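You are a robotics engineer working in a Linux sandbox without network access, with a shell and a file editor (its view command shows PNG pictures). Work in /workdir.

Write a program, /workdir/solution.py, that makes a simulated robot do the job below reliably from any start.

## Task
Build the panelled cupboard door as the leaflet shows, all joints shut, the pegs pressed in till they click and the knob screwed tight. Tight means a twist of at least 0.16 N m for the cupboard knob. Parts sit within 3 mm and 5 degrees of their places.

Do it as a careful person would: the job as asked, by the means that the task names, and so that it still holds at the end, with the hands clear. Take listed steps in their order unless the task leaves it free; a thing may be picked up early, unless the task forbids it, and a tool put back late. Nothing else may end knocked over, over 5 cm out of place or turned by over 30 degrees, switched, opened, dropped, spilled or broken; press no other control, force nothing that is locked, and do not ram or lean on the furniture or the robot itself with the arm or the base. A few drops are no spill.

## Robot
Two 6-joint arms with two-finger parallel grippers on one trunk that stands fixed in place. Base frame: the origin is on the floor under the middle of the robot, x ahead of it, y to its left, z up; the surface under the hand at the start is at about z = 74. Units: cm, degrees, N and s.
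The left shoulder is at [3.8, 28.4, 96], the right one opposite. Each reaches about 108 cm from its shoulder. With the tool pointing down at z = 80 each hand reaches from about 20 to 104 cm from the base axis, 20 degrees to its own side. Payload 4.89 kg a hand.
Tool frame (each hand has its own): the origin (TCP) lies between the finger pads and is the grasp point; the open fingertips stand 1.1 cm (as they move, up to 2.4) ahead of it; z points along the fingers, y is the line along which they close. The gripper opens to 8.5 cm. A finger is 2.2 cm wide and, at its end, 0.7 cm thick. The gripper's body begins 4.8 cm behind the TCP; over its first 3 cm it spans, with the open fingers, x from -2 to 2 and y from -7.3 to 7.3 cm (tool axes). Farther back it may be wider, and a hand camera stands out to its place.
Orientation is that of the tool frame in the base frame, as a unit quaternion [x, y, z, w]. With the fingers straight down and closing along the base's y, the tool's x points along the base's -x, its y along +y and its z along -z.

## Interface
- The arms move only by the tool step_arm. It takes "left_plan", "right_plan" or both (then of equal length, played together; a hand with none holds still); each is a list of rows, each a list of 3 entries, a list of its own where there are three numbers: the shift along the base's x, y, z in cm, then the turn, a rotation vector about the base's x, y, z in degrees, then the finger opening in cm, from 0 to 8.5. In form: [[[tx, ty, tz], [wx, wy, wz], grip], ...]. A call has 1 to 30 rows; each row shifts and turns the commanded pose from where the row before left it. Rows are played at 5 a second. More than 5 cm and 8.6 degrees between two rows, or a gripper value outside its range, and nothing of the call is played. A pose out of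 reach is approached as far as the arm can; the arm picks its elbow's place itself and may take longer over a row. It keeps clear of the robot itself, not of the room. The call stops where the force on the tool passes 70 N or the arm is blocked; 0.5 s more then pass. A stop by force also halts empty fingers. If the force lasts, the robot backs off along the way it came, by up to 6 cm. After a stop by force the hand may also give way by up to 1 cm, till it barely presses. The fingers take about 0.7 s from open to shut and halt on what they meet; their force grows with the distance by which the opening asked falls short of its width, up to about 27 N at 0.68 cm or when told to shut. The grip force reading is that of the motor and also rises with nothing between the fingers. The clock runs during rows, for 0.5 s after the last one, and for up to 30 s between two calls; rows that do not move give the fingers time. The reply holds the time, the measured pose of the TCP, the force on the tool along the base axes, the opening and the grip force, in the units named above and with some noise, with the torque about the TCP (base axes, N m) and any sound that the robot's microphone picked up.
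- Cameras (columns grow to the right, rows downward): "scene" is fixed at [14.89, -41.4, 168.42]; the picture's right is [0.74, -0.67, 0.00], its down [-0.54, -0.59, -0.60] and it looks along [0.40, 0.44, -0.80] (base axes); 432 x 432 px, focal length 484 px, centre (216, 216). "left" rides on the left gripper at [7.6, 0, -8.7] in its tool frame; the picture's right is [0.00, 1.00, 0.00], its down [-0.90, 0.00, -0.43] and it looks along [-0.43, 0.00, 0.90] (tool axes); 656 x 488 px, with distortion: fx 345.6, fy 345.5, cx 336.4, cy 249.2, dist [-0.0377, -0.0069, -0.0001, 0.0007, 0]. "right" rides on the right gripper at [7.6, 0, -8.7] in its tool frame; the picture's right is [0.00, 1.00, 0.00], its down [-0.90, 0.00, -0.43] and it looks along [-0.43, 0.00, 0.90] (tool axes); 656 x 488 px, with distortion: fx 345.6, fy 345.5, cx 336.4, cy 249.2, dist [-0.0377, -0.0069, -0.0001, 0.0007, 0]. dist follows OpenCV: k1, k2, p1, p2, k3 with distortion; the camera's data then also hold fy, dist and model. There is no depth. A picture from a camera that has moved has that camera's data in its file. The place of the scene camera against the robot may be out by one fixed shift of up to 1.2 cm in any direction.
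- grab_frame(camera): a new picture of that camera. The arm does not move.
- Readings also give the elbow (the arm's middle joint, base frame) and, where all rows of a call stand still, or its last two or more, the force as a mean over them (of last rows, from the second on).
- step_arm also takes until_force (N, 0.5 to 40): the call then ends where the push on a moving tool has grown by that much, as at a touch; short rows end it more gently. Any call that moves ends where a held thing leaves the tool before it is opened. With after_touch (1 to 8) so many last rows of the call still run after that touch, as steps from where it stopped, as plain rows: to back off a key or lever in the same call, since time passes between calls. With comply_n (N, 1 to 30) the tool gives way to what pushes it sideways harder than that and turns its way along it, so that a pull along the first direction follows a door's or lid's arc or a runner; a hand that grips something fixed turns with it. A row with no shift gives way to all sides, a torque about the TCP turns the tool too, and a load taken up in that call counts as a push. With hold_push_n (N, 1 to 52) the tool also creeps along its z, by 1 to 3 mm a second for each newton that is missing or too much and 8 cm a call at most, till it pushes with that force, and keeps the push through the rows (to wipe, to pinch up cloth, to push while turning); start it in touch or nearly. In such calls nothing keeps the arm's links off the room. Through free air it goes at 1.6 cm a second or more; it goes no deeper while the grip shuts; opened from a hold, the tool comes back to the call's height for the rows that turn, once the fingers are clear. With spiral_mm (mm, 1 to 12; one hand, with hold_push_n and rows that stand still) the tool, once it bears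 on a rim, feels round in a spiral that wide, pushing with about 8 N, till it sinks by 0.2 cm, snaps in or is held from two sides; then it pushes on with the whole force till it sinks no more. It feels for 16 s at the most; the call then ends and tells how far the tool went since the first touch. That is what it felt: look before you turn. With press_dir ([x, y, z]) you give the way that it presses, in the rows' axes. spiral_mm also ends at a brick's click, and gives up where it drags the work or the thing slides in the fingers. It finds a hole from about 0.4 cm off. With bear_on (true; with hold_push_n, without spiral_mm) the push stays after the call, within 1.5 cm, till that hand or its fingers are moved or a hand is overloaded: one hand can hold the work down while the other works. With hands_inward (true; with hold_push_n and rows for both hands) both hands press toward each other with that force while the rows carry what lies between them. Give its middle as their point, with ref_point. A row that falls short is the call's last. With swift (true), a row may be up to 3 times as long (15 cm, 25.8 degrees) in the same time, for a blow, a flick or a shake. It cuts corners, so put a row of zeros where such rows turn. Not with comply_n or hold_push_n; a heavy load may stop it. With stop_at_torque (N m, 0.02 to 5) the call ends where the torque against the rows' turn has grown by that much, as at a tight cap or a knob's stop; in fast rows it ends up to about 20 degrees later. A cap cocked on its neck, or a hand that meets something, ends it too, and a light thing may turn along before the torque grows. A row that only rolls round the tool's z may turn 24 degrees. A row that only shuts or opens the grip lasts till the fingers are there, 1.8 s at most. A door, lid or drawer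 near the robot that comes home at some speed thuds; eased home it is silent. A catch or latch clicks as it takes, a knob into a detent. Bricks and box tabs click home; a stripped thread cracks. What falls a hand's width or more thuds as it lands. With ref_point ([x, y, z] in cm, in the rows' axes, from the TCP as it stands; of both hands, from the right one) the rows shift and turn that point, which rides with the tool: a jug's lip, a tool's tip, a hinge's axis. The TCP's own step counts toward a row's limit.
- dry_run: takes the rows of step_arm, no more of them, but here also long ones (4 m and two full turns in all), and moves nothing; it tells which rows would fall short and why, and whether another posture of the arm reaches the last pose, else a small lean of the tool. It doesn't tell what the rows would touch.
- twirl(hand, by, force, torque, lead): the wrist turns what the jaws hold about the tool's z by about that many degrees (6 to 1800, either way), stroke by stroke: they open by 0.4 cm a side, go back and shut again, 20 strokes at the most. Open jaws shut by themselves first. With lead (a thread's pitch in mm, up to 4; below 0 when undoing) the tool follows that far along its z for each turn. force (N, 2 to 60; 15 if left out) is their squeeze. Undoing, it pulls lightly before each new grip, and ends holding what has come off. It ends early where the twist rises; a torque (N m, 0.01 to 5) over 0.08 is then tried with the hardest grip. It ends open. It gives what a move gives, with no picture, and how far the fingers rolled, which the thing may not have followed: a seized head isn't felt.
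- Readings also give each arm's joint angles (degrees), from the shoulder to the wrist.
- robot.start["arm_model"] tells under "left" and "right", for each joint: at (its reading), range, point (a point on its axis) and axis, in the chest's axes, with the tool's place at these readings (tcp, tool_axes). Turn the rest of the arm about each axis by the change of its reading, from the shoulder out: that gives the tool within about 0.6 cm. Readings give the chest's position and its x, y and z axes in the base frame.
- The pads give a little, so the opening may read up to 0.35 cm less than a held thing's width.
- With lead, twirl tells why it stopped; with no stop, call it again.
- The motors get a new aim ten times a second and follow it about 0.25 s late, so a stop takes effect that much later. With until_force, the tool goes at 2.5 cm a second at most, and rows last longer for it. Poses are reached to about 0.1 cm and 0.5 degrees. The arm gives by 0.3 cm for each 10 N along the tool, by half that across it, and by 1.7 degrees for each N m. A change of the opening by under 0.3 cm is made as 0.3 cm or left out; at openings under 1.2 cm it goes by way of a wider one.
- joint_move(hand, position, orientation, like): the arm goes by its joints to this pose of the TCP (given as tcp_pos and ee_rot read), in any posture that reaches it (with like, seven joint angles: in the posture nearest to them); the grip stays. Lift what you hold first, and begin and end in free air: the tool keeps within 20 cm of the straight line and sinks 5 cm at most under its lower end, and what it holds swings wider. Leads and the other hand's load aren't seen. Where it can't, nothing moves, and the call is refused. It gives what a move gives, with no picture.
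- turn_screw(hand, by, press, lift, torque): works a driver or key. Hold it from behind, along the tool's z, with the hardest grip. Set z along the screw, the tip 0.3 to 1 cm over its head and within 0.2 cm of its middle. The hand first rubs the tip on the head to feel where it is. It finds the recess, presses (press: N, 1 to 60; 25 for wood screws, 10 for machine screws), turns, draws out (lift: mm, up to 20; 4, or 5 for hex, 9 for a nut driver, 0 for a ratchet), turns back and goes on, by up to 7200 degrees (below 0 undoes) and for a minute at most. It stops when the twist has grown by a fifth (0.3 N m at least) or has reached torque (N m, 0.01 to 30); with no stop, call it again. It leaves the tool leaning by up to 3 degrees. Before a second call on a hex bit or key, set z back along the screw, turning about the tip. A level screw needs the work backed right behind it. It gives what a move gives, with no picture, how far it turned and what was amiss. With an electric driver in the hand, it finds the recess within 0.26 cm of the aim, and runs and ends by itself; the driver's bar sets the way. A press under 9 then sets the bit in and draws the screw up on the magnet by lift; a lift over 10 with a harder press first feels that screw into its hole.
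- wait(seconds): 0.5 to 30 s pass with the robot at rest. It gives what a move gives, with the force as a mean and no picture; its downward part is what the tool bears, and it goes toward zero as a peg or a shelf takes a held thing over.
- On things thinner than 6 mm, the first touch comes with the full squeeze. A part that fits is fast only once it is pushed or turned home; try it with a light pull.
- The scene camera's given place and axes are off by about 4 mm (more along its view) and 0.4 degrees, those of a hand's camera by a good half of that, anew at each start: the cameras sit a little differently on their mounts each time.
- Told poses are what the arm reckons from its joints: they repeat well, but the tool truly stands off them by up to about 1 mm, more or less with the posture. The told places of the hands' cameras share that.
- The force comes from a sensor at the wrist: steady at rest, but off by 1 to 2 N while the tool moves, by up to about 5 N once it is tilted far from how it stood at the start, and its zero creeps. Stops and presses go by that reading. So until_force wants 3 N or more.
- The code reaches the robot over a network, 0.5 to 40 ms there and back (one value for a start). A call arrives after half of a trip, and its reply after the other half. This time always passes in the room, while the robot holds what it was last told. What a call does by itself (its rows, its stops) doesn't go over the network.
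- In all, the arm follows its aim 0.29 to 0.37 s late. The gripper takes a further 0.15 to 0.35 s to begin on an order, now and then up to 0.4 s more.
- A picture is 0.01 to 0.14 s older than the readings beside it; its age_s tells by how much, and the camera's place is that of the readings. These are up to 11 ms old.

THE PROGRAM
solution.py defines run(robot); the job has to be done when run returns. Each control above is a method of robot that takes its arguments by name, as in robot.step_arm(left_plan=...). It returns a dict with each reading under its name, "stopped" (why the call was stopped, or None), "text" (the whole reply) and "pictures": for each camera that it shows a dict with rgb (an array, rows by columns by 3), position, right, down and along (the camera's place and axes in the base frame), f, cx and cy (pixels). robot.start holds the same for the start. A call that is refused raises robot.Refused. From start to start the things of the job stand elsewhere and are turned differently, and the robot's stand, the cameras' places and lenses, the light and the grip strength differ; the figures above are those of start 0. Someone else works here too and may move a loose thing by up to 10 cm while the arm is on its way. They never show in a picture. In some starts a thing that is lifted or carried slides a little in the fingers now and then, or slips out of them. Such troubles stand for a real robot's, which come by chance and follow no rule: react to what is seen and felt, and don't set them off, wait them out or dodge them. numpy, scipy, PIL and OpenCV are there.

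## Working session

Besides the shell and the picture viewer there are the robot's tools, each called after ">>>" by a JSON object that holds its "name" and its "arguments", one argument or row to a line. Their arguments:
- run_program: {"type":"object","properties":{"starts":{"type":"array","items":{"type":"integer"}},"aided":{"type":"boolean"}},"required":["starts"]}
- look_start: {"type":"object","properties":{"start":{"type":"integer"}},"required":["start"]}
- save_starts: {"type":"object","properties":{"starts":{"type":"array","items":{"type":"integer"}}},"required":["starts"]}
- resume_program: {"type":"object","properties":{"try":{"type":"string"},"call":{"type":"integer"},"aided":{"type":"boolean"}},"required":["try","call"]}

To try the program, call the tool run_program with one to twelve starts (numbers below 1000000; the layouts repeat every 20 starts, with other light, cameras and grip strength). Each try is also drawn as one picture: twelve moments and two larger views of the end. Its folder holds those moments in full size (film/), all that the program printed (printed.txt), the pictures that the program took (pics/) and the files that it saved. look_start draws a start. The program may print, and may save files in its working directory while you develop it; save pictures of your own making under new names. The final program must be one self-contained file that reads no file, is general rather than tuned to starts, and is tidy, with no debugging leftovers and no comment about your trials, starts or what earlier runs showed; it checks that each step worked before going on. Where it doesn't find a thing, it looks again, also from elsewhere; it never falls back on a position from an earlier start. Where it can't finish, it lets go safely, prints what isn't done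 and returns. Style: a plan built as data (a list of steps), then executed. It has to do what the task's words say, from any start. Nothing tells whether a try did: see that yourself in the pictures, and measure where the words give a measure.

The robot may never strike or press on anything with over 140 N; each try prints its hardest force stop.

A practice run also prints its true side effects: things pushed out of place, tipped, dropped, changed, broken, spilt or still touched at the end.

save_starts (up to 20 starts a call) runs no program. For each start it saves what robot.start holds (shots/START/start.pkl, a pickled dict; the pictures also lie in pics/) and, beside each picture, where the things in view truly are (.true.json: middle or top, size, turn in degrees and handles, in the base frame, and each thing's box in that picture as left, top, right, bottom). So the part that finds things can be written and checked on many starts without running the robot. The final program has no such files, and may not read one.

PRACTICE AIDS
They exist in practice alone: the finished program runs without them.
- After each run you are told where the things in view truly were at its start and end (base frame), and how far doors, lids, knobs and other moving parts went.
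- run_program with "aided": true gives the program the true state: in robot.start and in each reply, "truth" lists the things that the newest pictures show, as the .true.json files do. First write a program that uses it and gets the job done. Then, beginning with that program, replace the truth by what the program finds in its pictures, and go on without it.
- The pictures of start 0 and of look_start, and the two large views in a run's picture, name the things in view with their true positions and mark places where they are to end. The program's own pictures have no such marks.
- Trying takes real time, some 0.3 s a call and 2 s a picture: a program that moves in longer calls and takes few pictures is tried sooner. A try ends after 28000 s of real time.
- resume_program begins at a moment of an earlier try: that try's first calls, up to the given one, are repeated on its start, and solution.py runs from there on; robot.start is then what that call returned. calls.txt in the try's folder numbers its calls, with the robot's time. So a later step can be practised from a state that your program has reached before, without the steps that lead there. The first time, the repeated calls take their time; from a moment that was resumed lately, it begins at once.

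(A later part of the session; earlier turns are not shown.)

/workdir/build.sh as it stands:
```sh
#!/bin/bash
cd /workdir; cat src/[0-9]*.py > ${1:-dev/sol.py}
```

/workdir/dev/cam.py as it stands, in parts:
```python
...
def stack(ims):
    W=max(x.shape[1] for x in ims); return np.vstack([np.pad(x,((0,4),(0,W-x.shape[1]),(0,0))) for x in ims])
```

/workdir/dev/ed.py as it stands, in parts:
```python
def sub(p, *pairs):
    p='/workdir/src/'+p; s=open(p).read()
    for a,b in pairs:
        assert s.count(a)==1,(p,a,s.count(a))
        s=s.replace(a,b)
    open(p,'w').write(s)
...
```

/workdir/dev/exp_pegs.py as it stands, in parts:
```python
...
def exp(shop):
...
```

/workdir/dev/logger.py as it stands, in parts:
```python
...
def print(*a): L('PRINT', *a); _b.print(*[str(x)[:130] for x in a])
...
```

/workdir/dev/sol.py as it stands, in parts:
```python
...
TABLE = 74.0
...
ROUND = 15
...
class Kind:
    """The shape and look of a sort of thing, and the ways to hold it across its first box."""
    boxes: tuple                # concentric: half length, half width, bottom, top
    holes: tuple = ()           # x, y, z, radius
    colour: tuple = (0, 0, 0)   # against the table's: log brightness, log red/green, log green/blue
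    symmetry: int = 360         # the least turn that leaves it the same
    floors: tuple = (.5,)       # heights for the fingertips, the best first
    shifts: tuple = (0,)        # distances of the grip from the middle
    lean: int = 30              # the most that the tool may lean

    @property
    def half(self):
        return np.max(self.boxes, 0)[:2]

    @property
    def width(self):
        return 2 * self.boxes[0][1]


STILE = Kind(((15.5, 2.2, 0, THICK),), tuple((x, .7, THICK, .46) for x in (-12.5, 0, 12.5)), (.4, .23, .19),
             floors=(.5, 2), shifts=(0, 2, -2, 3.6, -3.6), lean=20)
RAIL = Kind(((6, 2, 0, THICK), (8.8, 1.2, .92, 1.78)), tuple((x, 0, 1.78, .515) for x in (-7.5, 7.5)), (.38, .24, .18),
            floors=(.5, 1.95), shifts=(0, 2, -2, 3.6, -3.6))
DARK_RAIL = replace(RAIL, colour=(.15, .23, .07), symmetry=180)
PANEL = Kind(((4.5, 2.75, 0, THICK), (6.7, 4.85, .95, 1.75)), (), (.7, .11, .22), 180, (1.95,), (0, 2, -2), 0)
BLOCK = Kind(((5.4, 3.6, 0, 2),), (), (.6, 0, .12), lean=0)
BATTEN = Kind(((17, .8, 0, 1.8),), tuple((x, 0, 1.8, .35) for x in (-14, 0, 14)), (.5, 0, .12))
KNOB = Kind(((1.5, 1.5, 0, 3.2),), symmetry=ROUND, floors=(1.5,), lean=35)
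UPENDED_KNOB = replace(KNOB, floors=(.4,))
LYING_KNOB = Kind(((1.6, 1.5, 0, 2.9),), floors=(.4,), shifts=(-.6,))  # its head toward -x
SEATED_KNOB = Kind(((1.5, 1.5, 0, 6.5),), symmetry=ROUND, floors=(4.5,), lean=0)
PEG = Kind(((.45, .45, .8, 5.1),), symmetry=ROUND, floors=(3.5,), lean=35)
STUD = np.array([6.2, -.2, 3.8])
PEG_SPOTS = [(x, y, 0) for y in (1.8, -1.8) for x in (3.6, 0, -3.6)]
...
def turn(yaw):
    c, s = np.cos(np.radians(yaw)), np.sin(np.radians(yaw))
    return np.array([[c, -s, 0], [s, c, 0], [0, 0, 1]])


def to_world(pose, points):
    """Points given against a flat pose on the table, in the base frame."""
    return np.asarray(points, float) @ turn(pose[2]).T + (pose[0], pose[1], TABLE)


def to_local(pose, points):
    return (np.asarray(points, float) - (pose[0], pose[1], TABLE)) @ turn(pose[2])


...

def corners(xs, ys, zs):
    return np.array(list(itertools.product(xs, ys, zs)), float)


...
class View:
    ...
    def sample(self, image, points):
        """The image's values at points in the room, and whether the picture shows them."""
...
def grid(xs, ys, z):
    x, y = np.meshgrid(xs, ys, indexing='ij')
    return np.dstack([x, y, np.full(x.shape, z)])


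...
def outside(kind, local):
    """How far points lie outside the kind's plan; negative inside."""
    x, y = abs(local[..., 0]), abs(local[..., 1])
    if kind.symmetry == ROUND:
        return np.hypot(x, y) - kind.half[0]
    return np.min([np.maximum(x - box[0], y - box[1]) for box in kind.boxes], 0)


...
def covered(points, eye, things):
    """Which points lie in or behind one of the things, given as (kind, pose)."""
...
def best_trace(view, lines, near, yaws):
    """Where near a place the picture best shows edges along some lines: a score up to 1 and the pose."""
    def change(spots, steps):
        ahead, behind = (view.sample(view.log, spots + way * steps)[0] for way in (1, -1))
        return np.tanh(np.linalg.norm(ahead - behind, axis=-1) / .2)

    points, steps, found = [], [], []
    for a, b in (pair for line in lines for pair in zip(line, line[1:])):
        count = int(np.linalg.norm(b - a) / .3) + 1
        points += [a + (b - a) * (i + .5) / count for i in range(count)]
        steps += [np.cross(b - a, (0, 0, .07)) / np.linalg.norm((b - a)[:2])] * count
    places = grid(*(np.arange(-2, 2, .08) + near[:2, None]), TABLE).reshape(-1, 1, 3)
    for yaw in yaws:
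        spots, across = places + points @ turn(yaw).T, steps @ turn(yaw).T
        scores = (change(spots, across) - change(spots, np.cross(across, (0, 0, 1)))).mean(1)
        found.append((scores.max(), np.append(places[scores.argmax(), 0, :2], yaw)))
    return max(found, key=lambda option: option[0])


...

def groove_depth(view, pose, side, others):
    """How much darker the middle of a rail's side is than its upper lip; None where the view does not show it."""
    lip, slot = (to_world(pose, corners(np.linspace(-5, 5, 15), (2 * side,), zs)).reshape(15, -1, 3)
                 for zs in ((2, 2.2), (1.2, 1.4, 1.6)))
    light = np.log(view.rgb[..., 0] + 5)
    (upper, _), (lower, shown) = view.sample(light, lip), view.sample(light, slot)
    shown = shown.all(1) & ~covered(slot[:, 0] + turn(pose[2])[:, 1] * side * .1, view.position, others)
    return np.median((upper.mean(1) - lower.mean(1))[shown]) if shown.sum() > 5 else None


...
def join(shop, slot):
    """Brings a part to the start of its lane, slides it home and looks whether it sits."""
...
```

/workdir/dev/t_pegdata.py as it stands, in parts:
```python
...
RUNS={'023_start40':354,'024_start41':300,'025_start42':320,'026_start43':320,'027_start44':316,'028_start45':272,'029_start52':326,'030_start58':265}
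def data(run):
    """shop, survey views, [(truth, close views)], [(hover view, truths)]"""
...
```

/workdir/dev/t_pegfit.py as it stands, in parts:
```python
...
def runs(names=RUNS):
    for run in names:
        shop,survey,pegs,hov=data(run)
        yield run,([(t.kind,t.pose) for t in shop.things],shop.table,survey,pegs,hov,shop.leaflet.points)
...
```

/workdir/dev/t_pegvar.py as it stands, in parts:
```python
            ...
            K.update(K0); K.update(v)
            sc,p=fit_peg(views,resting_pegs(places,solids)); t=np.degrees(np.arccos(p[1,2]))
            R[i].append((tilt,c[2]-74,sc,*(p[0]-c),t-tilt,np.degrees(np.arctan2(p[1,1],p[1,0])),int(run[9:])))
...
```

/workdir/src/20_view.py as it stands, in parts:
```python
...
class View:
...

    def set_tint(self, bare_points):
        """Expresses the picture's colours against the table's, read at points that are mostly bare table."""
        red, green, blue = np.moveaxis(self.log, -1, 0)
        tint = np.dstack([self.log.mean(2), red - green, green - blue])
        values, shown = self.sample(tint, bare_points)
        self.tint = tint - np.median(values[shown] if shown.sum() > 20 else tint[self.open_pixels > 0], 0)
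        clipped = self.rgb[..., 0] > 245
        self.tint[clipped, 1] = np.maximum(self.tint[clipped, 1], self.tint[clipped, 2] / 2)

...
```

```bash
cd /workdir/dev && cat > pegfit.py <<'E'
from sol import *

# along the axis from the middle toward the head, radius, and the way round the outline from one flank
PEG_OUTLINE = np.array([(s, .45, a) for s in (-1.3, -.6, .1, .8, 1.5, 2) for a in (0, 180)] + [(2.15, .44, a) for a in (50, 90, 130)]
                       + [(-2, .33, -20), (-2, .33, 200), (-2.15, .27, -90)])


def unit(vectors):
    return vectors / (np.linalg.norm(vectors, axis=-1, keepdims=True) + 1e-9)

K=dict(px=1,soft=.2,wt=.3,ws=.5,hide=1,neutral=.3,n=50,keep=30,spreads=(.25, .15, .1, .06, .04, .02))
def peg_scores(views, pegs, solids=()):
    middles, axes = pegs[:, None, 0], pegs[:, None, 1]
    along, radius, angle = PEG_OUTLINE.T[..., None]
    c, s = np.cos(np.radians(angle)), np.sin(np.radians(angle))
    total = count = 0
    for view in views:
        rays = middles - view.position
        pixel = K['px'] * np.linalg.norm(rays, axis=-1, keepdims=True) / view.focal[0]
        side = unit(np.cross(axes, rays))
        ahead = np.cross(unit(rays), side)
        squash = (axes * unit(rays)).sum(-1, keepdims=True) ** 2
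        points = middles + axes * along + radius * (c * side + s * squash * ahead) / np.sqrt(c * c + s * s * squash + 1e-4)

        def change(way):
            first, second = (view.sample(view.log, points + way * pixel * sign)[0] for sign in (1, -1))
            return np.tanh(np.linalg.norm(first - second, axis=-1) / K['soft'])

        shown = view.sample(view.red, points)[1]
        if K['hide']: shown &= ~covered(points.reshape(-1, 3), view.position, solids).reshape(shown.shape)
        total = total + (change(c * side + s * ahead) - K['wt'] * change(c * ahead - s * side)) * shown
        count = count + shown
    scores = (total + .3 * K['neutral']) / (count + .3)
    return scores.mean(1) - scores.std(1) * K['ws']


def fit_peg(views, pegs, solids):
    random = np.random.default_rng(0)
    for spread in K['spreads']:
        best = pegs[np.argsort(peg_scores(views, pegs, solids))[-K['keep']:]]
        pegs = np.repeat(best, K['n'], 0)
        pegs += random.normal(0, spread, pegs.shape) * [[1], [.5]]
        pegs[::2, 1] *= np.where(pegs[::2, 1, 2:] < .6, -1, 1)
        pegs[:, 1] = unit(pegs[:, 1])
    scores = peg_scores(views, pegs, solids)
    return scores.max(), pegs[scores.argmax()]


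def resting_pegs(places, solids, step=15):
    def surface(points):
        tops = [top * (outside(Kind(((x, y),)), to_local(pose, points)) < 0) for kind, pose in solids for x, y, _, top in kind.boxes]
        return points * (1, 1, 0) + np.outer(TABLE + np.max(tops, 0), (0, 0, 1))
    up = np.array([0, 0, 1.])
    pegs = [np.stack([surface(places) + h * up, 0 * places + up], 1) for h in (2.15, .95)]
    for yaw in range(0, 180, step):
        way = turn(yaw)[:, 0]
        pegs.append(np.stack([surface(places) + .45 * up, 0 * places + way], 1))
    return np.vstack(pegs)
E
sed -i 's/fit_peg(views,resting_pegs(places,solids))/fit_peg(views,resting_pegs(places,solids),[s for s in solids if outside(s[0],to_local(s[1],c))<3])/' t_pegvar.py t_pegfit.py
OMP_NUM_THREADS=1 python3 t_pegvar.py "[dict(hide=0),{},dict(neutral=.6),dict(neutral=.6,soft=.3),dict(hide=0,soft=.3),dict(hide=0,ws=0),dict(neutral=.5,ws=0),dict(neutral=.5,spreads=(.25,.18,.12,.08,.06,.04,.03,.02,.015))]" 1
```

```text
{'hide': 0}
  lying n16 score min 0.65 med 0.84 xy max 0.22 med 0.11 z -0.01..0.31 tilt [2.93 3.01 3.54 4.65] --++-+---+-++--+
  stand n6 score min 0.52 med 0.67 xy max 0.13 med 0.09 z -0.11..0.05 tilt [0.87 1.27 1.41 1.61] 
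  hole n15 score min 0.54 med 0.58 xy max 0.16 med 0.07 z -0.01..0.36 tilt [3.07 3.12 3.73 3.96] 
{}
  lying n16 score min 0.65 med 0.84 xy max 0.17 med 0.12 z -0.17..0.42 tilt [2.48 3.01 4.65 6.65] --++-+---+-++--+
  stand n6 score min 0.51 med 0.64 xy max 0.13 med 0.08 z -0.10..0.17 tilt [1.05 1.15 1.25 2.26] 
  hole n15 score min 0.45 med 0.48 xy max 0.16 med 0.09 z -0.12..0.41 tilt [3.29 3.29 3.42 3.57] 
{'neutral': 0.6}
  lying n16 score min 0.70 med 0.86 xy max 0.17 med 0.12 z -0.46..0.44 tilt [ 4.65  5.59 10.4  17.09] --++-+---+-++--+
  stand n6 score min 0.60 med 0.66 xy max 2.69 med 0.48 z -3.72..0.03 tilt [ 1.35  2.23 86.81 94.11] 
  hole n15 score min 0.59 med 0.63 xy max 2.35 med 0.15 z -2.43..0.17 tilt [ 77.02  83.07  90.82 106.9 ] 
{'neutral': 0.6, 'soft': 0.3}
  lying n16 score min 0.60 med 0.87 xy max 0.92 med 0.12 z -1.82..0.44 tilt [ 2.28  5.36  5.87 31.29] --++-+-----++--+
  stand n6 score min 0.59 med 0.63 xy max 2.70 med 1.34 z -3.65..0.06 tilt [ 1.99  2.2  80.51 83.28] 
  hole n15 score min 0.52 med 0.59 xy max 1.81 med 0.11 z -2.58..0.13 tilt [ 4.74 70.74 74.54 87.44] 
{'hide': 0, 'soft': 0.3}
  lying n16 score min 0.54 med 0.84 xy max 0.23 med 0.11 z -0.06..0.26 tilt [2.28 3.08 3.56 8.23] --++-+---+-++--+
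  stand n6 score min 0.40 med 0.58 xy max 0.13 med 0.09 z -0.17..0.07 tilt [0.73 0.83 0.86 1.17] 
  hole n15 score min 0.45 med 0.49 xy max 0.12 med 0.09 z -0.01..0.37 tilt [2.66 3.1  3.46 4.7 ] 
{'hide': 0, 'ws': 0}
  lying n16 score min 0.71 med 0.86 xy max 0.22 med 0.10 z -0.06..0.28 tilt [3.12 3.25 3.42 3.78] --++-+---+-++--+
  stand n6 score min 0.57 med 0.71 xy max 0.14 med 0.09 z -0.11..0.04 tilt [0.69 1.28 1.32 1.33] 
  hole n15 score min 0.58 med 0.63 xy max 0.16 med 0.08 z -0.02..0.25 tilt [2.9  3.03 3.35 3.74] 
{'neutral': 0.5, 'ws': 0}
  lying n16 score min 0.73 med 0.88 xy max 0.15 med 0.10 z -0.51..0.46 tilt [ 4.63  5.23 10.47 13.98] --++-+---+-++--+
  stand n6 score min 0.60 med 0.72 xy max 1.17 med 0.12 z -3.45..0.04 tilt [ 0.96  1.12  1.35 85.62] 
  hole n15 score min 0.60 med 0.65 xy max 1.65 med 1.15 z -2.52..-0.00 tilt [ 85.4   88.27  89.37 107.04] 
{'neutral': 0.5, 'spreads': (0.25, 0.18, 0.12, 0.08, 0.06, 0.04, 0.03, 0.02, 0.015)}
  lying n16 score min 0.67 med 0.86 xy max 0.16 med 0.12 z -0.21..0.44 tilt [4.24 5.19 5.75 9.63] --++-+---+-++--+
  stand n6 score min 0.57 med 0.68 xy max 2.69 med 0.12 z -3.18..0.16 tilt [ 1.03  1.2   1.99 89.13] 
  hole n15 score min 0.55 med 0.57 xy max 2.04 med 0.12 z -2.50..0.14 tilt [63.82 75.2  76.54 97.34] 
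[[   0.      2.9     0.62    0.12   -0.1    -0.04    3.26  108.89   40.  ]
 [  90.      0.5     0.86    0.09   -0.13    0.17   -3.46   95.91   40.  ]
 [  90.      2.2     0.81    0.07    0.13    0.44   -5.75 -178.39   40.  ]
 [   0.      4.1     0.71    0.09    0.07    0.16    1.2   135.61   40.  ]
 [   0.      4.1     0.64    0.11   -0.01   -0.05    1.03 -158.21   40.  ]
 [   0.      2.9     0.61    0.08   -0.07    0.01    2.89   66.17   40.  ]
 [   0.      4.9     0.73   -0.11   -0.07   -0.11    0.19   40.34   41.  ]
 [  11.      3.      0.56   -0.06   -0.06   -0.07   -1.92  -24.41   41.  ]
 [  90.      0.5     0.87   -0.1    -0.09    0.09   -0.57   17.03   41.  ]
 [  90.      0.5     0.87   -0.03   -0.08    0.19    5.19   54.85   41.  ]
 [  90.      0.5     0.83    0.12   -0.06   -0.      1.97 -178.31   42.  ]
 [  90.      2.5     0.67    0.09   -0.03   -0.21   -9.63  -88.68   42.  ]
 [   0.      2.9     0.55    1.5     1.38   -1.3    75.2    95.29   42.  ]
 [  90.      0.5     0.85   -0.11   -0.07    0.17    2.43  168.18   43.  ]
 [  14.      3.      0.58    0.22    1.2    -2.5    76.54 -176.31   43.  ]
 [  21.      2.9     0.55   -0.01    0.09   -0.03   -1.75  146.06   43.  ]
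 [  90.      0.5     0.86   -0.02   -0.04    0.21   -2.79  112.21   43.  ]
 [  90.      0.5     0.86   -0.16   -0.02    0.15   -0.62  108.56   43.  ]
 [   0.      2.9     0.55   -0.04    0.13   -0.04    2.24 -120.27   43.  ]
 [   0.      4.1     0.61    1.7     2.09   -1.27    1.99   63.29   44.  ]
 [   0.      2.9     0.6     0.13    0.07   -0.1     1.77 -170.48   44.  ]
 [  90.      3.2     0.86    0.01    0.01    0.15   -0.4   -82.42   44.  ]
 [   0.      2.9     0.6     0.11   -0.02   -0.13    1.89 -173.62   44.  ]
 [  90.      0.5     0.87   -0.09   -0.05    0.24    1.35  104.7    45.  ]
 [   0.      2.9     0.55   -0.07   -0.09    0.09    3.59   95.94   45.  ]
 [  90.      0.5     0.85   -0.09   -0.03    0.1     0.49  -65.32   45.  ]
 [  61.      1.3     0.82   -0.16   -0.02    0.06    1.48   11.43   45.  ]
 [   0.      2.9     0.6     0.1     0.06    0.03    1.64  154.8    52.  ]
 [  90.      3.1     0.83    0.08    0.1     0.06   -0.56   92.87   52.  ]
 [   0.      4.9     0.72   -0.      0.03   -0.07    0.74    1.23   52.  ]
 [   0.      2.9     0.57    0.02    0.04    0.14    1.56 -167.85   52.  ]
 [   0.      2.9     0.56    0.59    1.53   -1.42   97.34  143.6    58.  ]
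 [  21.      2.9     0.57    0.66    0.96   -2.31   63.82  145.17   58.  ]
 [  90.      0.5     0.87    0.06   -0.01    0.18   -4.24  130.34   58.  ]
 [   0.      4.2     0.57   -0.93   -0.28   -3.18   89.13 -125.23   58.  ]
 [  90.      3.1     0.88    0.      0.02    0.29    0.75  -81.67   58.  ]
 [   0.      2.9     0.56    0.05    0.02   -0.01    1.43 -173.33   58.  ]]
```

```bash
cd /workdir/dev && python3 - <<'E'
s=open('pegfit.py').read()
s=s.replace("K=dict(px=1,soft=.2,wt=.3,ws=.5,hide=1,neutral=.3","K=dict(px=1,soft=.2,wt=.3,ws=0,hide=0,neutral=0")
open('pegfit.py','w').write(s)
E
cat > t_pegglob.py <<'E'
from t_pegfit import *
V=eval(sys.argv[1]); K0=dict(K); R={i:[] for i in range(len(V))}; F={i:[] for i in range(len(V))}
for run,(solids,table,survey,pegs,hov,lf) in runs():
    places=grid(*(np.arange(a+1,b-1,.25) for a,b in table),TABLE).reshape(-1,3)
    places=places[((places<lf.min(0))|(places>lf.max(0)+9*np.array([0,0,1])))[:,:2].any(1)]
    P=resting_pegs(places,solids).reshape(14,-1,2,3)
    def like(pts):
        tot=n=0
        for v in survey:
            t,sh=v.sample(v.tint,pts); tot=tot+np.exp(-.5*(((t-(.55,.07,.2))/(.4,.06,.08))**2).sum(-1))*sh; n=n+sh
        return tot/(n+.3)
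    L=np.array([like(P[0,:,0]),like(P[1,:,0]),*[like(P[2,:,0])]*12]).ravel(); P=P.reshape(-1,2,3)
    print(run,len(P),(L>.3).sum(),[round(float(like(c[None])[0]),2) for (c,_,_),_ in pegs],end=' ')
    P,L=P[L>.3],L[L>.3]
    for i,v in enumerate(V):
        K.update(K0); K.update(v); t0=time.time()
        S=np.concatenate([peg_scores(survey,q) for q in np.array_split(P,len(P)//5000+1)])*L**v.get('wc',0)
        d=np.array([np.linalg.norm((P[:,0]-c)[:,:2],axis=1) for (c,_,_),_ in pegs])
        false=[]; m=d.min(0)>2.6
        for k in range(8):
            j=np.where(m,S,-1).argmax(); false.append(S[j]); m&=np.linalg.norm((P[:,0]-P[j,0])[:,:2],axis=1)>2.6
        F[i].append(false[0])
        for k,((c,yaw,tilt),_) in enumerate(pegs):
            s=np.where(d[k]<1.2,S,0).max(); R[i].append((tilt,c[2]-74,s,(np.array(false)>s).sum()))
    print(f'{time.time()-t0:.0f}s')
for i,v in enumerate(V):
    r=np.array(R[i]); print(v,'false',np.array(F[i]))
    for name,m in (('lying',r[:,0]>45),('stand',(r[:,0]<45)&(r[:,1]>3.5)),('hole',(r[:,0]<45)&(r[:,1]<3.5))):
        q=r[m]; print(f'  {name} score min {q[:,2].min():.2f} med {np.median(q[:,2]):.2f} ranks',''.join(str(int(x)) for x in q[:,3]))
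E
OMP_NUM_THREADS=1 timeout 570 python3 t_pegglob.py "[dict(px=1.5),dict(px=1.5,ws=.5,wt=.6)]"
```

```text
023_start40 1020096 34457 [0.19, 0.55, 0.83, 0.29, 0.24, 0.36] 2s
024_start41 1018528 32641 [0.67, 0.55, 0.62, 0.46, 0.68, 0.76] 2s
025_start42 1025052 47589 [0.64, 0.35, 0.77, 0.34, 0.67, 0.56] 3s
026_start43 1015000 39921 [0.43, 0.59, 0.55, 0.74, 0.75, 0.69] 3s
027_start44 1018836 38925 [0.67, 0.69, 0.76, 0.33, 0.39, 0.87] 2s
028_start45 1019928 42740 [0.67, 0.48, 0.45, 0.2, 0.61, 0.66] 3s
029_start52 1042048 33024 [0.42, 0.41, 0.46, 0.76, 0.5, 0.67] 2s
030_start58 1020096 49254 [0.37, 0.56, 0.6, 0.67, 0.33, 0.68] 3s
{'px': 1.5} false [0.63 0.68 0.67 0.7  0.69 0.69 0.64 0.68]
  lying score min 0.65 med 0.73 ranks 000020001000000010000
  stand score min 0.54 med 0.61 ranks 48056830
  hole score min 0.50 med 0.56 ranks 8878848868558885888
{'px': 1.5, 'ws': 0.5, 'wt': 0.6} false [0.44 0.5  0.44 0.49 0.48 0.5  0.43 0.43]
  lying score min 0.42 med 0.49 ranks 000020002201100060000
  stand score min 0.32 med 0.40 ranks 68045820
  hole score min 0.26 med 0.31 ranks 8878888868588885888
```

```bash
cd /workdir/dev && python3 - <<'E'
s=open('pegfit.py').read()
s=s.replace("""    return scores.mean(1) - scores.std(1) * K['ws']""","""    if K['grp']:
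        g=[scores[:,0:12:2].mean(1),scores[:,1:12:2].mean(1),scores[:,12:15].mean(1),scores[:,15:].mean(1)]
        if K['grp']==1: return np.min(g,0)
        if K['grp']==2: return np.min(g[:3],0)
        if K['grp']==3: return np.sqrt(np.maximum(np.prod(g,0),0))**.5
    return scores.mean(1) - scores.std(1) * K['ws']""").replace("K=dict(","K=dict(grp=0,sg=0,")
s=s.replace("""            return np.tanh(np.linalg.norm(first""","""            if K['sg'] and signed: return np.tanh(np.maximum((second - first) @ K['sg'], 0) / K['soft'])
            return np.tanh(np.linalg.norm(first""").replace("def change(way):","def change(way,signed=False):").replace("change(c * side + s * ahead)","change(c * side + s * ahead,True)")
open('pegfit.py','w').write(s)
E
sed -i 's/L>.3/L>.15/g' t_pegglob.py; OMP_NUM_THREADS=1 timeout 570 python3 t_pegglob.py "[dict(px=1.5,grp=1),dict(px=1.5,grp=2),dict(px=1.5,grp=3,wt=0),dict(px=1.5,grp=2,sg=(1,.7,0)),dict(px=1.5,grp=2,wt=0,soft=.1),dict(px=1.5,grp=2,wc=.3)]" | tail -24
```

```text
{'px': 1.5, 'grp': 1} false [0.56 0.53 0.55 0.55 0.53 0.53 0.58 0.53]
  lying score min 0.51 med 0.65 ranks 000000000000000020000
  stand score min 0.51 med 0.57 ranks 01004000
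  hole score min 0.44 med 0.50 ranks 8883213648000841288
{'px': 1.5, 'grp': 2} false [0.58 0.67 0.66 0.67 0.69 0.64 0.65 0.63]
  lying score min 0.59 med 0.68 ranks 001021110002210021000
  stand score min 0.57 med 0.60 ranks 01035510
  hole score min 0.49 med 0.55 ranks 3344628838325882182
{'px': 1.5, 'grp': 3, 'wt': 0} false [0.75 0.74 0.78 0.78 0.79 0.77 0.82 0.75]
  lying score min 0.80 med 0.90 ranks 000000000000000000000
  stand score min 0.72 med 0.79 ranks 02008030
  hole score min 0.68 med 0.77 ranks 8880006108000852461
{'px': 1.5, 'grp': 2, 'sg': (1, 0.7, 0)} false [0.42 0.49 0.43 0.51 0.52 0.48 0.4  0.42]
  lying score min 0.37 med 0.59 ranks 000003000000100060000
  stand score min 0.18 med 0.38 ranks 00088808
  hole score min 0.23 med 0.30 ranks 3882783273888547466
{'px': 1.5, 'grp': 2, 'wt': 0, 'soft': 0.1} false [0.89 0.9  0.89 0.9  0.91 0.9  0.9  0.9 ]
  lying score min 0.83 med 0.92 ranks 000080000000000004000
  stand score min 0.85 med 0.87 ranks 01057331
  hole score min 0.80 med 0.85 ranks 1155104828103882182
{'px': 1.5, 'grp': 2, 'wc': 0.3} false [0.53 0.6  0.51 0.57 0.54 0.57 0.52 0.54]
  lying score min 0.47 med 0.60 ranks 000030000000000031000
  stand score min 0.43 med 0.48 ranks 12023420
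  hole score min 0.37 med 0.46 ranks 7823203728024570181
```

```bash
cd /workdir/dev && OMP_NUM_THREADS=1 python3 t_pegvar.py "[dict(grp=0),dict(grp=3),dict(grp=1)]"; OMP_NUM_THREADS=1 timeout 570 python3 t_pegglob.py "[dict(px=1,grp=3),dict(px=1.3,grp=3),dict(px=1,grp=1)]" | tail -12; cat > t_pegneg.py <<'E'
from t_pegfit import *
R={0:[],3:[],1:[]}; rng=np.random.default_rng(1)
for run,(solids,table,survey,pegs,hov,lf) in runs():
    block=[s for s in solids if s[0] is BLOCK][0]; C=np.array([p[0][0] for p in pegs])
    spots=[(to_world(block[1],(x,y,0)),.4) for x,y,_ in PEG_SPOTS]+[(c+(*rng.uniform(-5,5,2),0),1.5) for c in C]
    for s,reach in spots:
        d=np.linalg.norm((C-s)[:,:2],axis=1)
        if d.min()<2.6+reach or d.min()>6: continue
        views=pegs[d.argmin()][1]; places=grid(*(np.arange(-reach,reach+.01,.2)+s[:2,None]),TABLE).reshape(-1,3)
        for g in R:
            K['grp']=g; sc,p=fit_peg(views,resting_pegs(places,solids),())
            R[g].append(sc if np.linalg.norm(C-p[0],axis=1).min()>1.5 else 0)
for g in R: print(g,len(R[g]),np.sort(R[g])[-10:])
E
OMP_NUM_THREADS=1 python3 t_pegneg.py
```

```text
{'grp': 0}
  lying n16 score min 0.68 med 0.83 xy max 0.22 med 0.10 z -0.06..0.28 tilt [3.12 3.25 3.42 3.78] --++-+---+-++--+
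  stand n6 score min 0.54 med 0.68 xy max 0.14 med 0.09 z -0.11..0.04 tilt [0.69 1.28 1.32 1.33] 
  hole n15 score min 0.55 med 0.60 xy max 0.16 med 0.08 z -0.02..0.25 tilt [2.9  3.03 3.35 3.74] 
{'grp': 3}
  lying n16 score min 0.66 med 0.82 xy max 0.22 med 0.11 z 0.01..0.32 tilt [2.9  3.07 3.15 9.87] --++-+---+-++--+
  stand n6 score min 0.52 med 0.67 xy max 0.14 med 0.09 z -0.10..0.07 tilt [1.16 1.54 1.54 2.34] 
  hole n15 score min 0.43 med 0.60 xy max 1.53 med 0.11 z -0.92..0.27 tilt [ 3.41  3.47  6.19 73.95] 
{'grp': 1}
  lying n16 score min 0.56 med 0.80 xy max 0.30 med 0.12 z -0.30..0.32 tilt [ 4.72  8.74  8.95 49.07] --++++---+-+---+
  stand n6 score min 0.43 med 0.61 xy max 0.15 med 0.06 z -0.14..0.42 tilt [1.98 2.1  2.22 5.32] 
  hole n15 score min 0.35 med 0.57 xy max 1.68 med 0.10 z -0.75..0.30 tilt [ 4.19  4.86  6.56 69.11] 
{'px': 1, 'grp': 3} false [0.51 0.58 0.56 0.57 0.58 0.57 0.59 0.54]
  lying score min 0.59 med 0.69 ranks 000000000000000000000
  stand score min 0.52 med 0.57 ranks 00018110
  hole score min 0.45 med 0.50 ranks 8886208738101883682
{'px': 1.3, 'grp': 3} false [0.56 0.61 0.59 0.61 0.62 0.62 0.62 0.58]
  lying score min 0.62 med 0.70 ranks 000000000000000000000
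  stand score min 0.56 med 0.61 ranks 00018110
  hole score min 0.49 med 0.55 ranks 8885308858101882583
{'px': 1, 'grp': 1} false [0.46 0.44 0.54 0.47 0.48 0.48 0.52 0.47]
  lying score min 0.44 med 0.63 ranks 000000000000000010000
  stand score min 0.43 med 0.52 ranks 00005000
  hole score min 0.36 med 0.43 ranks 8884113318010883278
0 26 [0.49 0.49 0.5  0.51 0.51 0.51 0.51 0.51 0.56 0.69]
3 26 [0.48 0.49 0.49 0.5  0.5  0.51 0.51 0.52 0.53 0.62]
1 26 [0.45 0.45 0.45 0.45 0.46 0.47 0.48 0.48 0.49 0.49]
```

```bash
cd /workdir/dev && cat > t_pegneg.py <<'E'
from t_pegfit import *
T=[];F=[]; rng=np.random.default_rng(1)
def feats(views,p,sc):
    out=[sc]
    for g in (1,2): K['grp']=g; out.append(peg_scores(views,p[None])[0])
    K['grp']=2; out.append(min(peg_scores([v],p[None])[0] for v in views)); K['grp']=0
    t=np.array([v.sample(v.tint,p[0]+p[1]*np.array([[.3],[1],[1.7]]))[0] for v in views])
    like=np.exp(-.5*(((t-(.55,.07,.2))/(.5,.07,.09))**2).sum(-1))
    return out+[like.mean(),like.min(),np.degrees(np.arccos(p[1,2])),p[0,2]-74]
for run,(solids,table,survey,pegs,hov,lf) in runs():
    block=[s for s in solids if s[0] is BLOCK][0]; C=np.array([p[0][0] for p in pegs])
    spots=[(to_world(block[1],(x,y,0)),.4) for x,y,_ in PEG_SPOTS]+[(c+(*rng.uniform(-5,5,2),0),1.5) for c in C for _ in range(2)]+[(c+.1,.4) for c in C]
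    for s,reach in spots:
        d=np.linalg.norm((C-s)[:,:2],axis=1)
        if .3<d.min()<2.6+reach or d.min()>6: continue
        views=pegs[d.argmin()][1]; places=grid(*(np.arange(-reach,reach+.01,.2)+s[:2,None]),TABLE).reshape(-1,3)
        sc,p=fit_peg(views,resting_pegs(places,solids),()); e=np.linalg.norm(C-p[0],axis=1).min()
        if e>1.5: F.append(feats(views,p,sc)+[reach])
        elif e<.5: T.append(feats(views,p,sc)+[reach])
        else: print('half',e,np.array(feats(views,p,sc)))
T,F=np.array(T),np.array(F); print(len(T),len(F)); print(T[np.argsort(T[:,0])[:8]]); print('min',T.min(0)); print(F[np.argsort(-F[:,0])[:14]]); print('max',F.max(0))
E
OMP_NUM_THREADS=1 python3 t_pegneg.py
```

```text
half 0.6575860210989728 [  0.62   0.31   0.31   0.22   0.91   0.8  102.43   2.73]
half 1.1484309639017098 [ 0.6   0.18  0.36  0.28  0.66  0.49 91.61  3.33]
half 0.5980540655488745 [0.61 0.57 0.57 0.25 0.54 0.1  0.16 3.48]
half 0.5837296949428097 [0.6  0.57 0.58 0.28 0.54 0.11 0.7  3.46]
61 40
[[ 0.52  0.37  0.53  0.39  0.63  0.31  0.99  4.05  0.4 ]
 [ 0.54  0.41  0.55  0.28  0.77  0.58  0.6   4.    0.4 ]
 [ 0.55  0.44  0.56  0.29  0.77  0.4  10.04  2.98  0.4 ]
 [ 0.58  0.5   0.53  0.34  0.86  0.79  3.64  3.02  0.4 ]
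 [ 0.58  0.52  0.54  0.26  0.87  0.79  3.1   3.08  0.4 ]
 [ 0.58  0.49  0.49  0.38  0.73  0.53 19.87  2.96  0.4 ]
 [ 0.59  0.47  0.47  0.28  0.79  0.59  3.51  3.08  0.4 ]
 [ 0.59  0.52  0.57  0.2   0.83  0.72  2.57  3.07  0.4 ]]
min [0.52 0.3  0.47 0.2  0.23 0.01 0.56 0.5  0.4 ]
[[ 0.62  0.32  0.32  0.24  0.    0.   92.46  0.61  1.5 ]
 [ 0.59  0.44  0.44  0.22  0.01  0.   86.83  2.87  1.5 ]
 [ 0.55  0.37  0.43  0.14  0.01  0.   88.5   0.73  1.5 ]
 [ 0.54  0.4   0.4   0.33  0.73  0.28 85.05  0.16  1.5 ]
 [ 0.52  0.3   0.3   0.08  0.14  0.01 86.19  2.95  1.5 ]
 [ 0.51  0.47  0.47  0.2   0.22  0.08 10.24  3.17  0.4 ]
 [ 0.51  0.45  0.45  0.12  0.12  0.01 23.54  3.22  0.4 ]
 [ 0.51  0.16  0.16  0.09  0.8   0.57 76.04  2.24  1.5 ]
 [ 0.51  0.43  0.43  0.15  0.16  0.1  12.57  3.27  0.4 ]
 [ 0.51  0.29  0.42  0.16  0.01  0.   91.81  0.97  1.5 ]
 [ 0.51  0.22  0.22  0.19  0.05  0.03 88.17  2.83  1.5 ]
 [ 0.5   0.31  0.31  0.13  0.2   0.   89.16  0.48  1.5 ]
 [ 0.5   0.13  0.39  0.29  0.9   0.86 79.69  0.3   1.5 ]
 [ 0.49  0.26  0.28  0.1   0.04  0.01 91.14  2.73  1.5 ]]
max [  0.62   0.47   0.53   0.33   0.9    0.86 120.47   3.63   1.5 ]
```

```bash
cd /workdir && cp -r src /workdir/dev/src_022 && cd dev && cat ed.py && python3 - <<'E'
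from ed import *
M,F,B,H,S,R=(f'/workdir/src/{n}.py' for n in '10_model 35_fit 50_bench 60_handling 70_steps 80_run'.split())
sub(M,("""    lean: int = 30              # the most that the tool may lean
""","""    lean: int = 30              # the most that the tool may lean
    tilt: float = 0             # how far it has fallen over, head toward -x
"""),
("""        return 2 * self.boxes[0][1]

""","""        return 2 * self.boxes[0][1]

    @property
    def middle(self):
        return np.array([0, 0, TABLE + np.mean(self.boxes[0][2:])])


def peg_kind(tilt, level):
    \"\"\"A peg that has fallen over so far, with its lowest point on a level.\"\"\"
    c, s = np.cos(np.radians(tilt)), np.sin(np.radians(tilt))
    rise = 2.15 * abs(c) + .45 * s
    return Kind(((2.15 * s + .45 * abs(c), .45, level, level + 2 * rise),), symmetry=360 if tilt else ROUND,
                floors=(level + rise + .55 * c - .35 * s,), shifts=(-1.2 * s,), lean=70 if tilt else 35, tilt=tilt)

"""),
("""UPENDED_KNOB = replace(KNOB, floors=(.4,))
LYING_KNOB = Kind(((1.6, 1.5, 0, 2.9),), floors=(.4,), shifts=(-.6,))  # its head toward -x
SEATED_KNOB = Kind(((1.5, 1.5, 0, 6.5),), symmetry=ROUND, floors=(4.5,), lean=0)
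PEG = Kind(((.45, .45, .8, 5.1),), symmetry=ROUND, floors=(3.5,), lean=35)
""","""UPENDED_KNOB = replace(KNOB, floors=(.4,), tilt=180)
LYING_KNOB = Kind(((1.6, 1.5, 0, 2.9),), floors=(.4,), shifts=(-.6,), lean=70, tilt=90)
SEATED_KNOB = Kind(((1.5, 1.5, 3.3, 6.5),), symmetry=ROUND, floors=(4.5,), lean=0)
SOCKET = .8  # the level of a peg's tip in the block
PEG, STANDING_PEG, PRESSED_PEG = (peg_kind(0, level) for level in (SOCKET, 0, .35))
ENDWISE_PEG = Kind(((.45, 2.15, 0, .9),), symmetry=180, floors=(.1,), shifts=(0, .75, -.75), lean=0)
"""),
("""def corners(""","""def unit(vectors):
    return vectors / (np.linalg.norm(vectors, axis=-1, keepdims=True) + 1e-9)


def corners("""))
sub(F,("""def groove_depth(""","""# A peg is (middle, axis from tip to head). Its outline has rows of (way along the axis, radius, direction in the
# picture), first for its two flanks, then for its head and its tapered tip.
PEG_OUTLINE = np.array([(along, .45, angle) for angle in (0, 180) for along in (-1.3, -.6, .1, .8, 1.5, 2)]
                       + [(2.15, .44, angle) for angle in (50, 90, 130)] + [(-2, .33, -20), (-2.15, .27, -90), (-2, .33, 200)])


def peg_edges(views, pegs):
    \"\"\"For each peg and each point of its outline, how sharply the views change across it, up to 1.\"\"\"
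    middles, axes = pegs[:, None, 0], pegs[:, None, 1]
    along, radius, angle = PEG_OUTLINE.T[..., None]
    c, s = np.cos(np.radians(angle)), np.sin(np.radians(angle))
    total = count = 0
    for view in views:
        rays = middles - view.position
        pixel = np.linalg.norm(rays, axis=-1, keepdims=True) / view.focal[0]
        side = unit(np.cross(axes, rays))
        ahead, squash = np.cross(unit(rays), side), (axes * unit(rays)).sum(-1, keepdims=True) ** 2
        points = middles + axes * along + radius * (c * side + s * squash * ahead) / np.sqrt(c * c + s * s * squash + 1e-4)
        across, onward = (view.change(points, way * pixel) for way in (c * side + s * ahead, c * ahead - s * side))
        shown = view.sample(view.red, points)[1]
        total, count = total + (across - .3 * onward) * shown, count + shown
    return total / (count + .3)


def peg_colour(views, points):
    tints, shown = map(np.array, zip(*(view.sample(view.tint, points) for view in views)))
    return (np.exp(-.5 * (((tints - (.55, .07, .2)) / (.45, .065, .085)) ** 2).sum(-1)) * shown).sum(0) / (shown.sum(0) + .3)


def peg_belief(views, pegs):
    \"\"\"For each peg, how well the weakest of its four sides shows, with a share for its colour.\"\"\"
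    sides = [part.mean(1) for part in np.split(peg_edges(views, pegs), (6, 12, 15), 1)]
    return np.min(sides, 0) + peg_colour(views, pegs[:, :1] + pegs[:, 1:] * [[.3], [1], [1.7]]).mean(1) / 4


def tops(points, things, margin=0):
    \"\"\"For each box of the things and each point, the level of the box's top if it lies under the point, else 0.\"\"\"
    return np.array([top * (abs(to_local(pose, points)[:, :2]) < (x + margin, y + margin)).all(1)
                     for kind, pose in things for x, y, _, top in kind.boxes])


def resting_pegs(bounds, things):
    \"\"\"Pegs that stand, lie or sit in a hole within bounds, on whatever is there; by attitude and place.\"\"\"
    feet = grid(*(np.arange(low, high, .25) for low, high in bounds), TABLE).reshape(-1, 3)
    feet[:, 2] += tops(feet, things).max(0)
    attitudes = [(2.15, (0, 0, 1)), (.95, (0, 0, 1))] + [(.45, turn(yaw)[:, 0]) for yaw in range(0, 180, 15)]
    return np.array([np.stack([feet + (0, 0, height), 0 * feet + axis], 1) for height, axis in attitudes])


def likely_pegs(views, bounds, things, known):
    \"\"\"Yields the places that look most like a peg, the best first, away from the known places.\"\"\"
    pegs = np.vstack([row[peg_colour(views, row[:, 0]) > .15] for row in resting_pegs(bounds, things)])
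    beliefs = np.concatenate([peg_belief(views, part) for part in np.array_split(pegs, len(pegs) // 5000 + 1)])
    for place in known:
        beliefs[np.linalg.norm(pegs[:, 0, :2] - place[:2], axis=1) < .8] = 0
    while len(pegs) and beliefs.max() > 0:
        place = pegs[beliefs.argmax(), 0] * (1, 1, 0)
        beliefs[np.linalg.norm(pegs[:, 0, :2] - place[:2], axis=1) < 2] = 0
        yield place


def fit_peg(views, bounds, things):
    \"\"\"The peg that close views show best about some bounds: the belief in it, its tilt, its level and its pose.\"\"\"
    pegs, random = np.vstack(resting_pegs(bounds, things)), np.random.default_rng(0)
    for spread in (.25, .15, .1, .06, .04, .02):
        pegs = np.repeat(pegs[np.argsort(peg_edges(views, pegs).mean(1))[-30:]], 50, 0)
        pegs += random.normal(0, spread, pegs.shape) * [[1], [.5]]
        pegs[::2, 1] *= np.where(pegs[::2, 1, 2:] < .6, -1, 1)
        pegs[:, 1] = unit(pegs[:, 1])
    middle, axis = best = pegs[peg_edges(views, pegs).mean(1).argmax()]
    tilt = np.degrees(np.arccos(axis[2]))
    tilt = 0 if tilt < 6.5 else 90 if abs(tilt - 90) < 10 else tilt
    lowest = middle[2] - peg_kind(tilt, 0).middle[2]
    levels = np.append(tops(middle + np.outer((-1.5, 0, 1.5), axis), things, .6), SOCKET * (tilt < 45))
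    level = levels[abs(levels - lowest).argmin()]
    belief = peg_belief(views, best[None])[0] - max(abs(level - lowest) - .3, 0) / 4
    return belief, tilt, level, np.append(middle[:2], np.degrees(np.arctan2(-axis[1], -axis[0])))


def groove_depth("""),
("""    def change(spots, steps):
        ahead, behind = (view.sample(view.log, spots + way * steps)[0] for way in (1, -1))
        return np.tanh(np.linalg.norm(ahead - behind, axis=-1) / .2)

""",""),
("(change(spots, across) - change(spots, np.cross(across, (0, 0, 1)))).mean(1)","(view.change(spots, across) - view.change(spots, np.cross(across, (0, 0, 1)))).mean(1)"))
sub('/workdir/src/20_view.py',("""    def set_tint(""","""    def change(self, points, steps):
        \"\"\"How much the colour differs between a step before and a step behind each point, up to 1.\"\"\"
        ahead, behind = (self.sample(self.log, points + way * steps)[0] for way in (1, -1))
        return np.tanh(np.linalg.norm(ahead - behind, axis=-1) / .2)

    def set_tint("""))
E
cd .. && ./build.sh && cd dev && cat > t_pegneg.py <<'E'
from t_pegdata import *
import time
T=[];F=[]; rng=np.random.default_rng(1); G=[]
for run in RUNS:
    shop,survey,pegs,hov=data(run); solids=shop.solids(*shop.pegs); C=np.array([p[0][0] for p in pegs])
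    spots=[(to_world(shop.block.pose,(x,y,0)),.4) for x,y,_ in PEG_SPOTS]+[(c+(*rng.uniform(-5,5,2),0),1.5) for c in C for _ in range(2)]+[(c+(*rng.uniform(-.7,.7,2),0),1.2) for c in C]
    for s,reach in spots:
        d=np.linalg.norm((C-s)[:,:2],axis=1)
        if 1<d.min()<2.6+reach or d.min()>6: continue
        views=pegs[d.argmin()][1]
        b,tilt,level,pose=fit_peg(views,s[:2,None]+(-reach,reach),solids); e=np.linalg.norm(C[:,:2]-pose[:2],axis=1); c,_,t=pegs[e.argmin()][0]
        row=[b,tilt,level,reach,e.min(),tilt-t,peg_kind(tilt,level).middle[2]-c[2],int(run[9:])]
        (F if e.min()>.6 else T).append(row)
    t0=time.time(); L=list(itertools.islice(likely_pegs(survey,shop.table+(1,-1),solids,[]),25)); hit=[]
    for p in L:
        e=np.linalg.norm(C[:,:2]-p[:2],axis=1); hit.append(('H' if pegs[e.argmin()][0][2]<45 and C[e.argmin(),2]<77.5 else 'X') if e.min()<1.2 else 'n' if e.min()<2.7 else '.')
    print(run,''.join(hit),sum(not(t<45 and c[2]<77.5) for (c,_,t),_ in pegs),f'{time.time()-t0:.0f}s')
T,F=np.array(T),np.array(F); print(len(T),len(F)); print(T[np.argsort(T[:,0])[:8]]); print(T[(T[:,4]>.2)|(abs(T[:,5])>3)|(abs(T[:,6])>.2)]); print(F[np.argsort(-F[:,0])[:8]])
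E
OMP_NUM_THREADS=1 python3 t_pegneg.py
```

```text
def sub(p, *pairs):
    p='/workdir/src/'+p; s=open(p).read()
    for a,b in pairs:
        assert s.count(a)==1,(p,a,s.count(a))
        s=s.replace(a,b)
    open(p,'w').write(s)
def span(p,a,b,new):
    p='/workdir/src/'+p; s=open(p).read(); i=s.index(a); j=s.index(b,i) if b else len(s)
    open(p,'w').write(s[:i]+new+s[j:])Traceback (most recent call last):
  File "<stdin>", line 3, in <module>
  File "/workdir/dev/ed.py", line 2, in sub
    p='/workdir/src/'+p; s=open(p).read()
                           ~~~~^^^
FileNotFoundError: [Errno 2] No such file or directory: '/workdir/src//workdir/src/10_model.py'
Traceback (most recent call last):
  File "/workdir/dev/t_pegneg.py", line 11, in <module>
    b,tilt,level,pose=fit_peg(views,s[:2,None]+(-reach,reach),solids); e=np.linalg.norm(C[:,:2]-pose[:2],axis=1); c,_,t=pegs[e.argmin()][0]
                      ^^^^^^^
NameError: name 'fit_peg' is not defined. Did you mean: 'set_peg'?
```

```bash
cd /tmp/bash_jobs.*/ && ls -t | head -3; d=$(ls -t | sed -n 2p); ls -la $d; grep -l "def peg_kind" -r . 2>/dev/null | head
```

```text
3d82c883534d
total 12
drwx------ 3 agent agent 4096 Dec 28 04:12 .
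drwxrwxrwt 4 root  root  4096 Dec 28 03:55 ..
drwx------ 2 agent agent 4096 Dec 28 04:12 3d82c883534d
```

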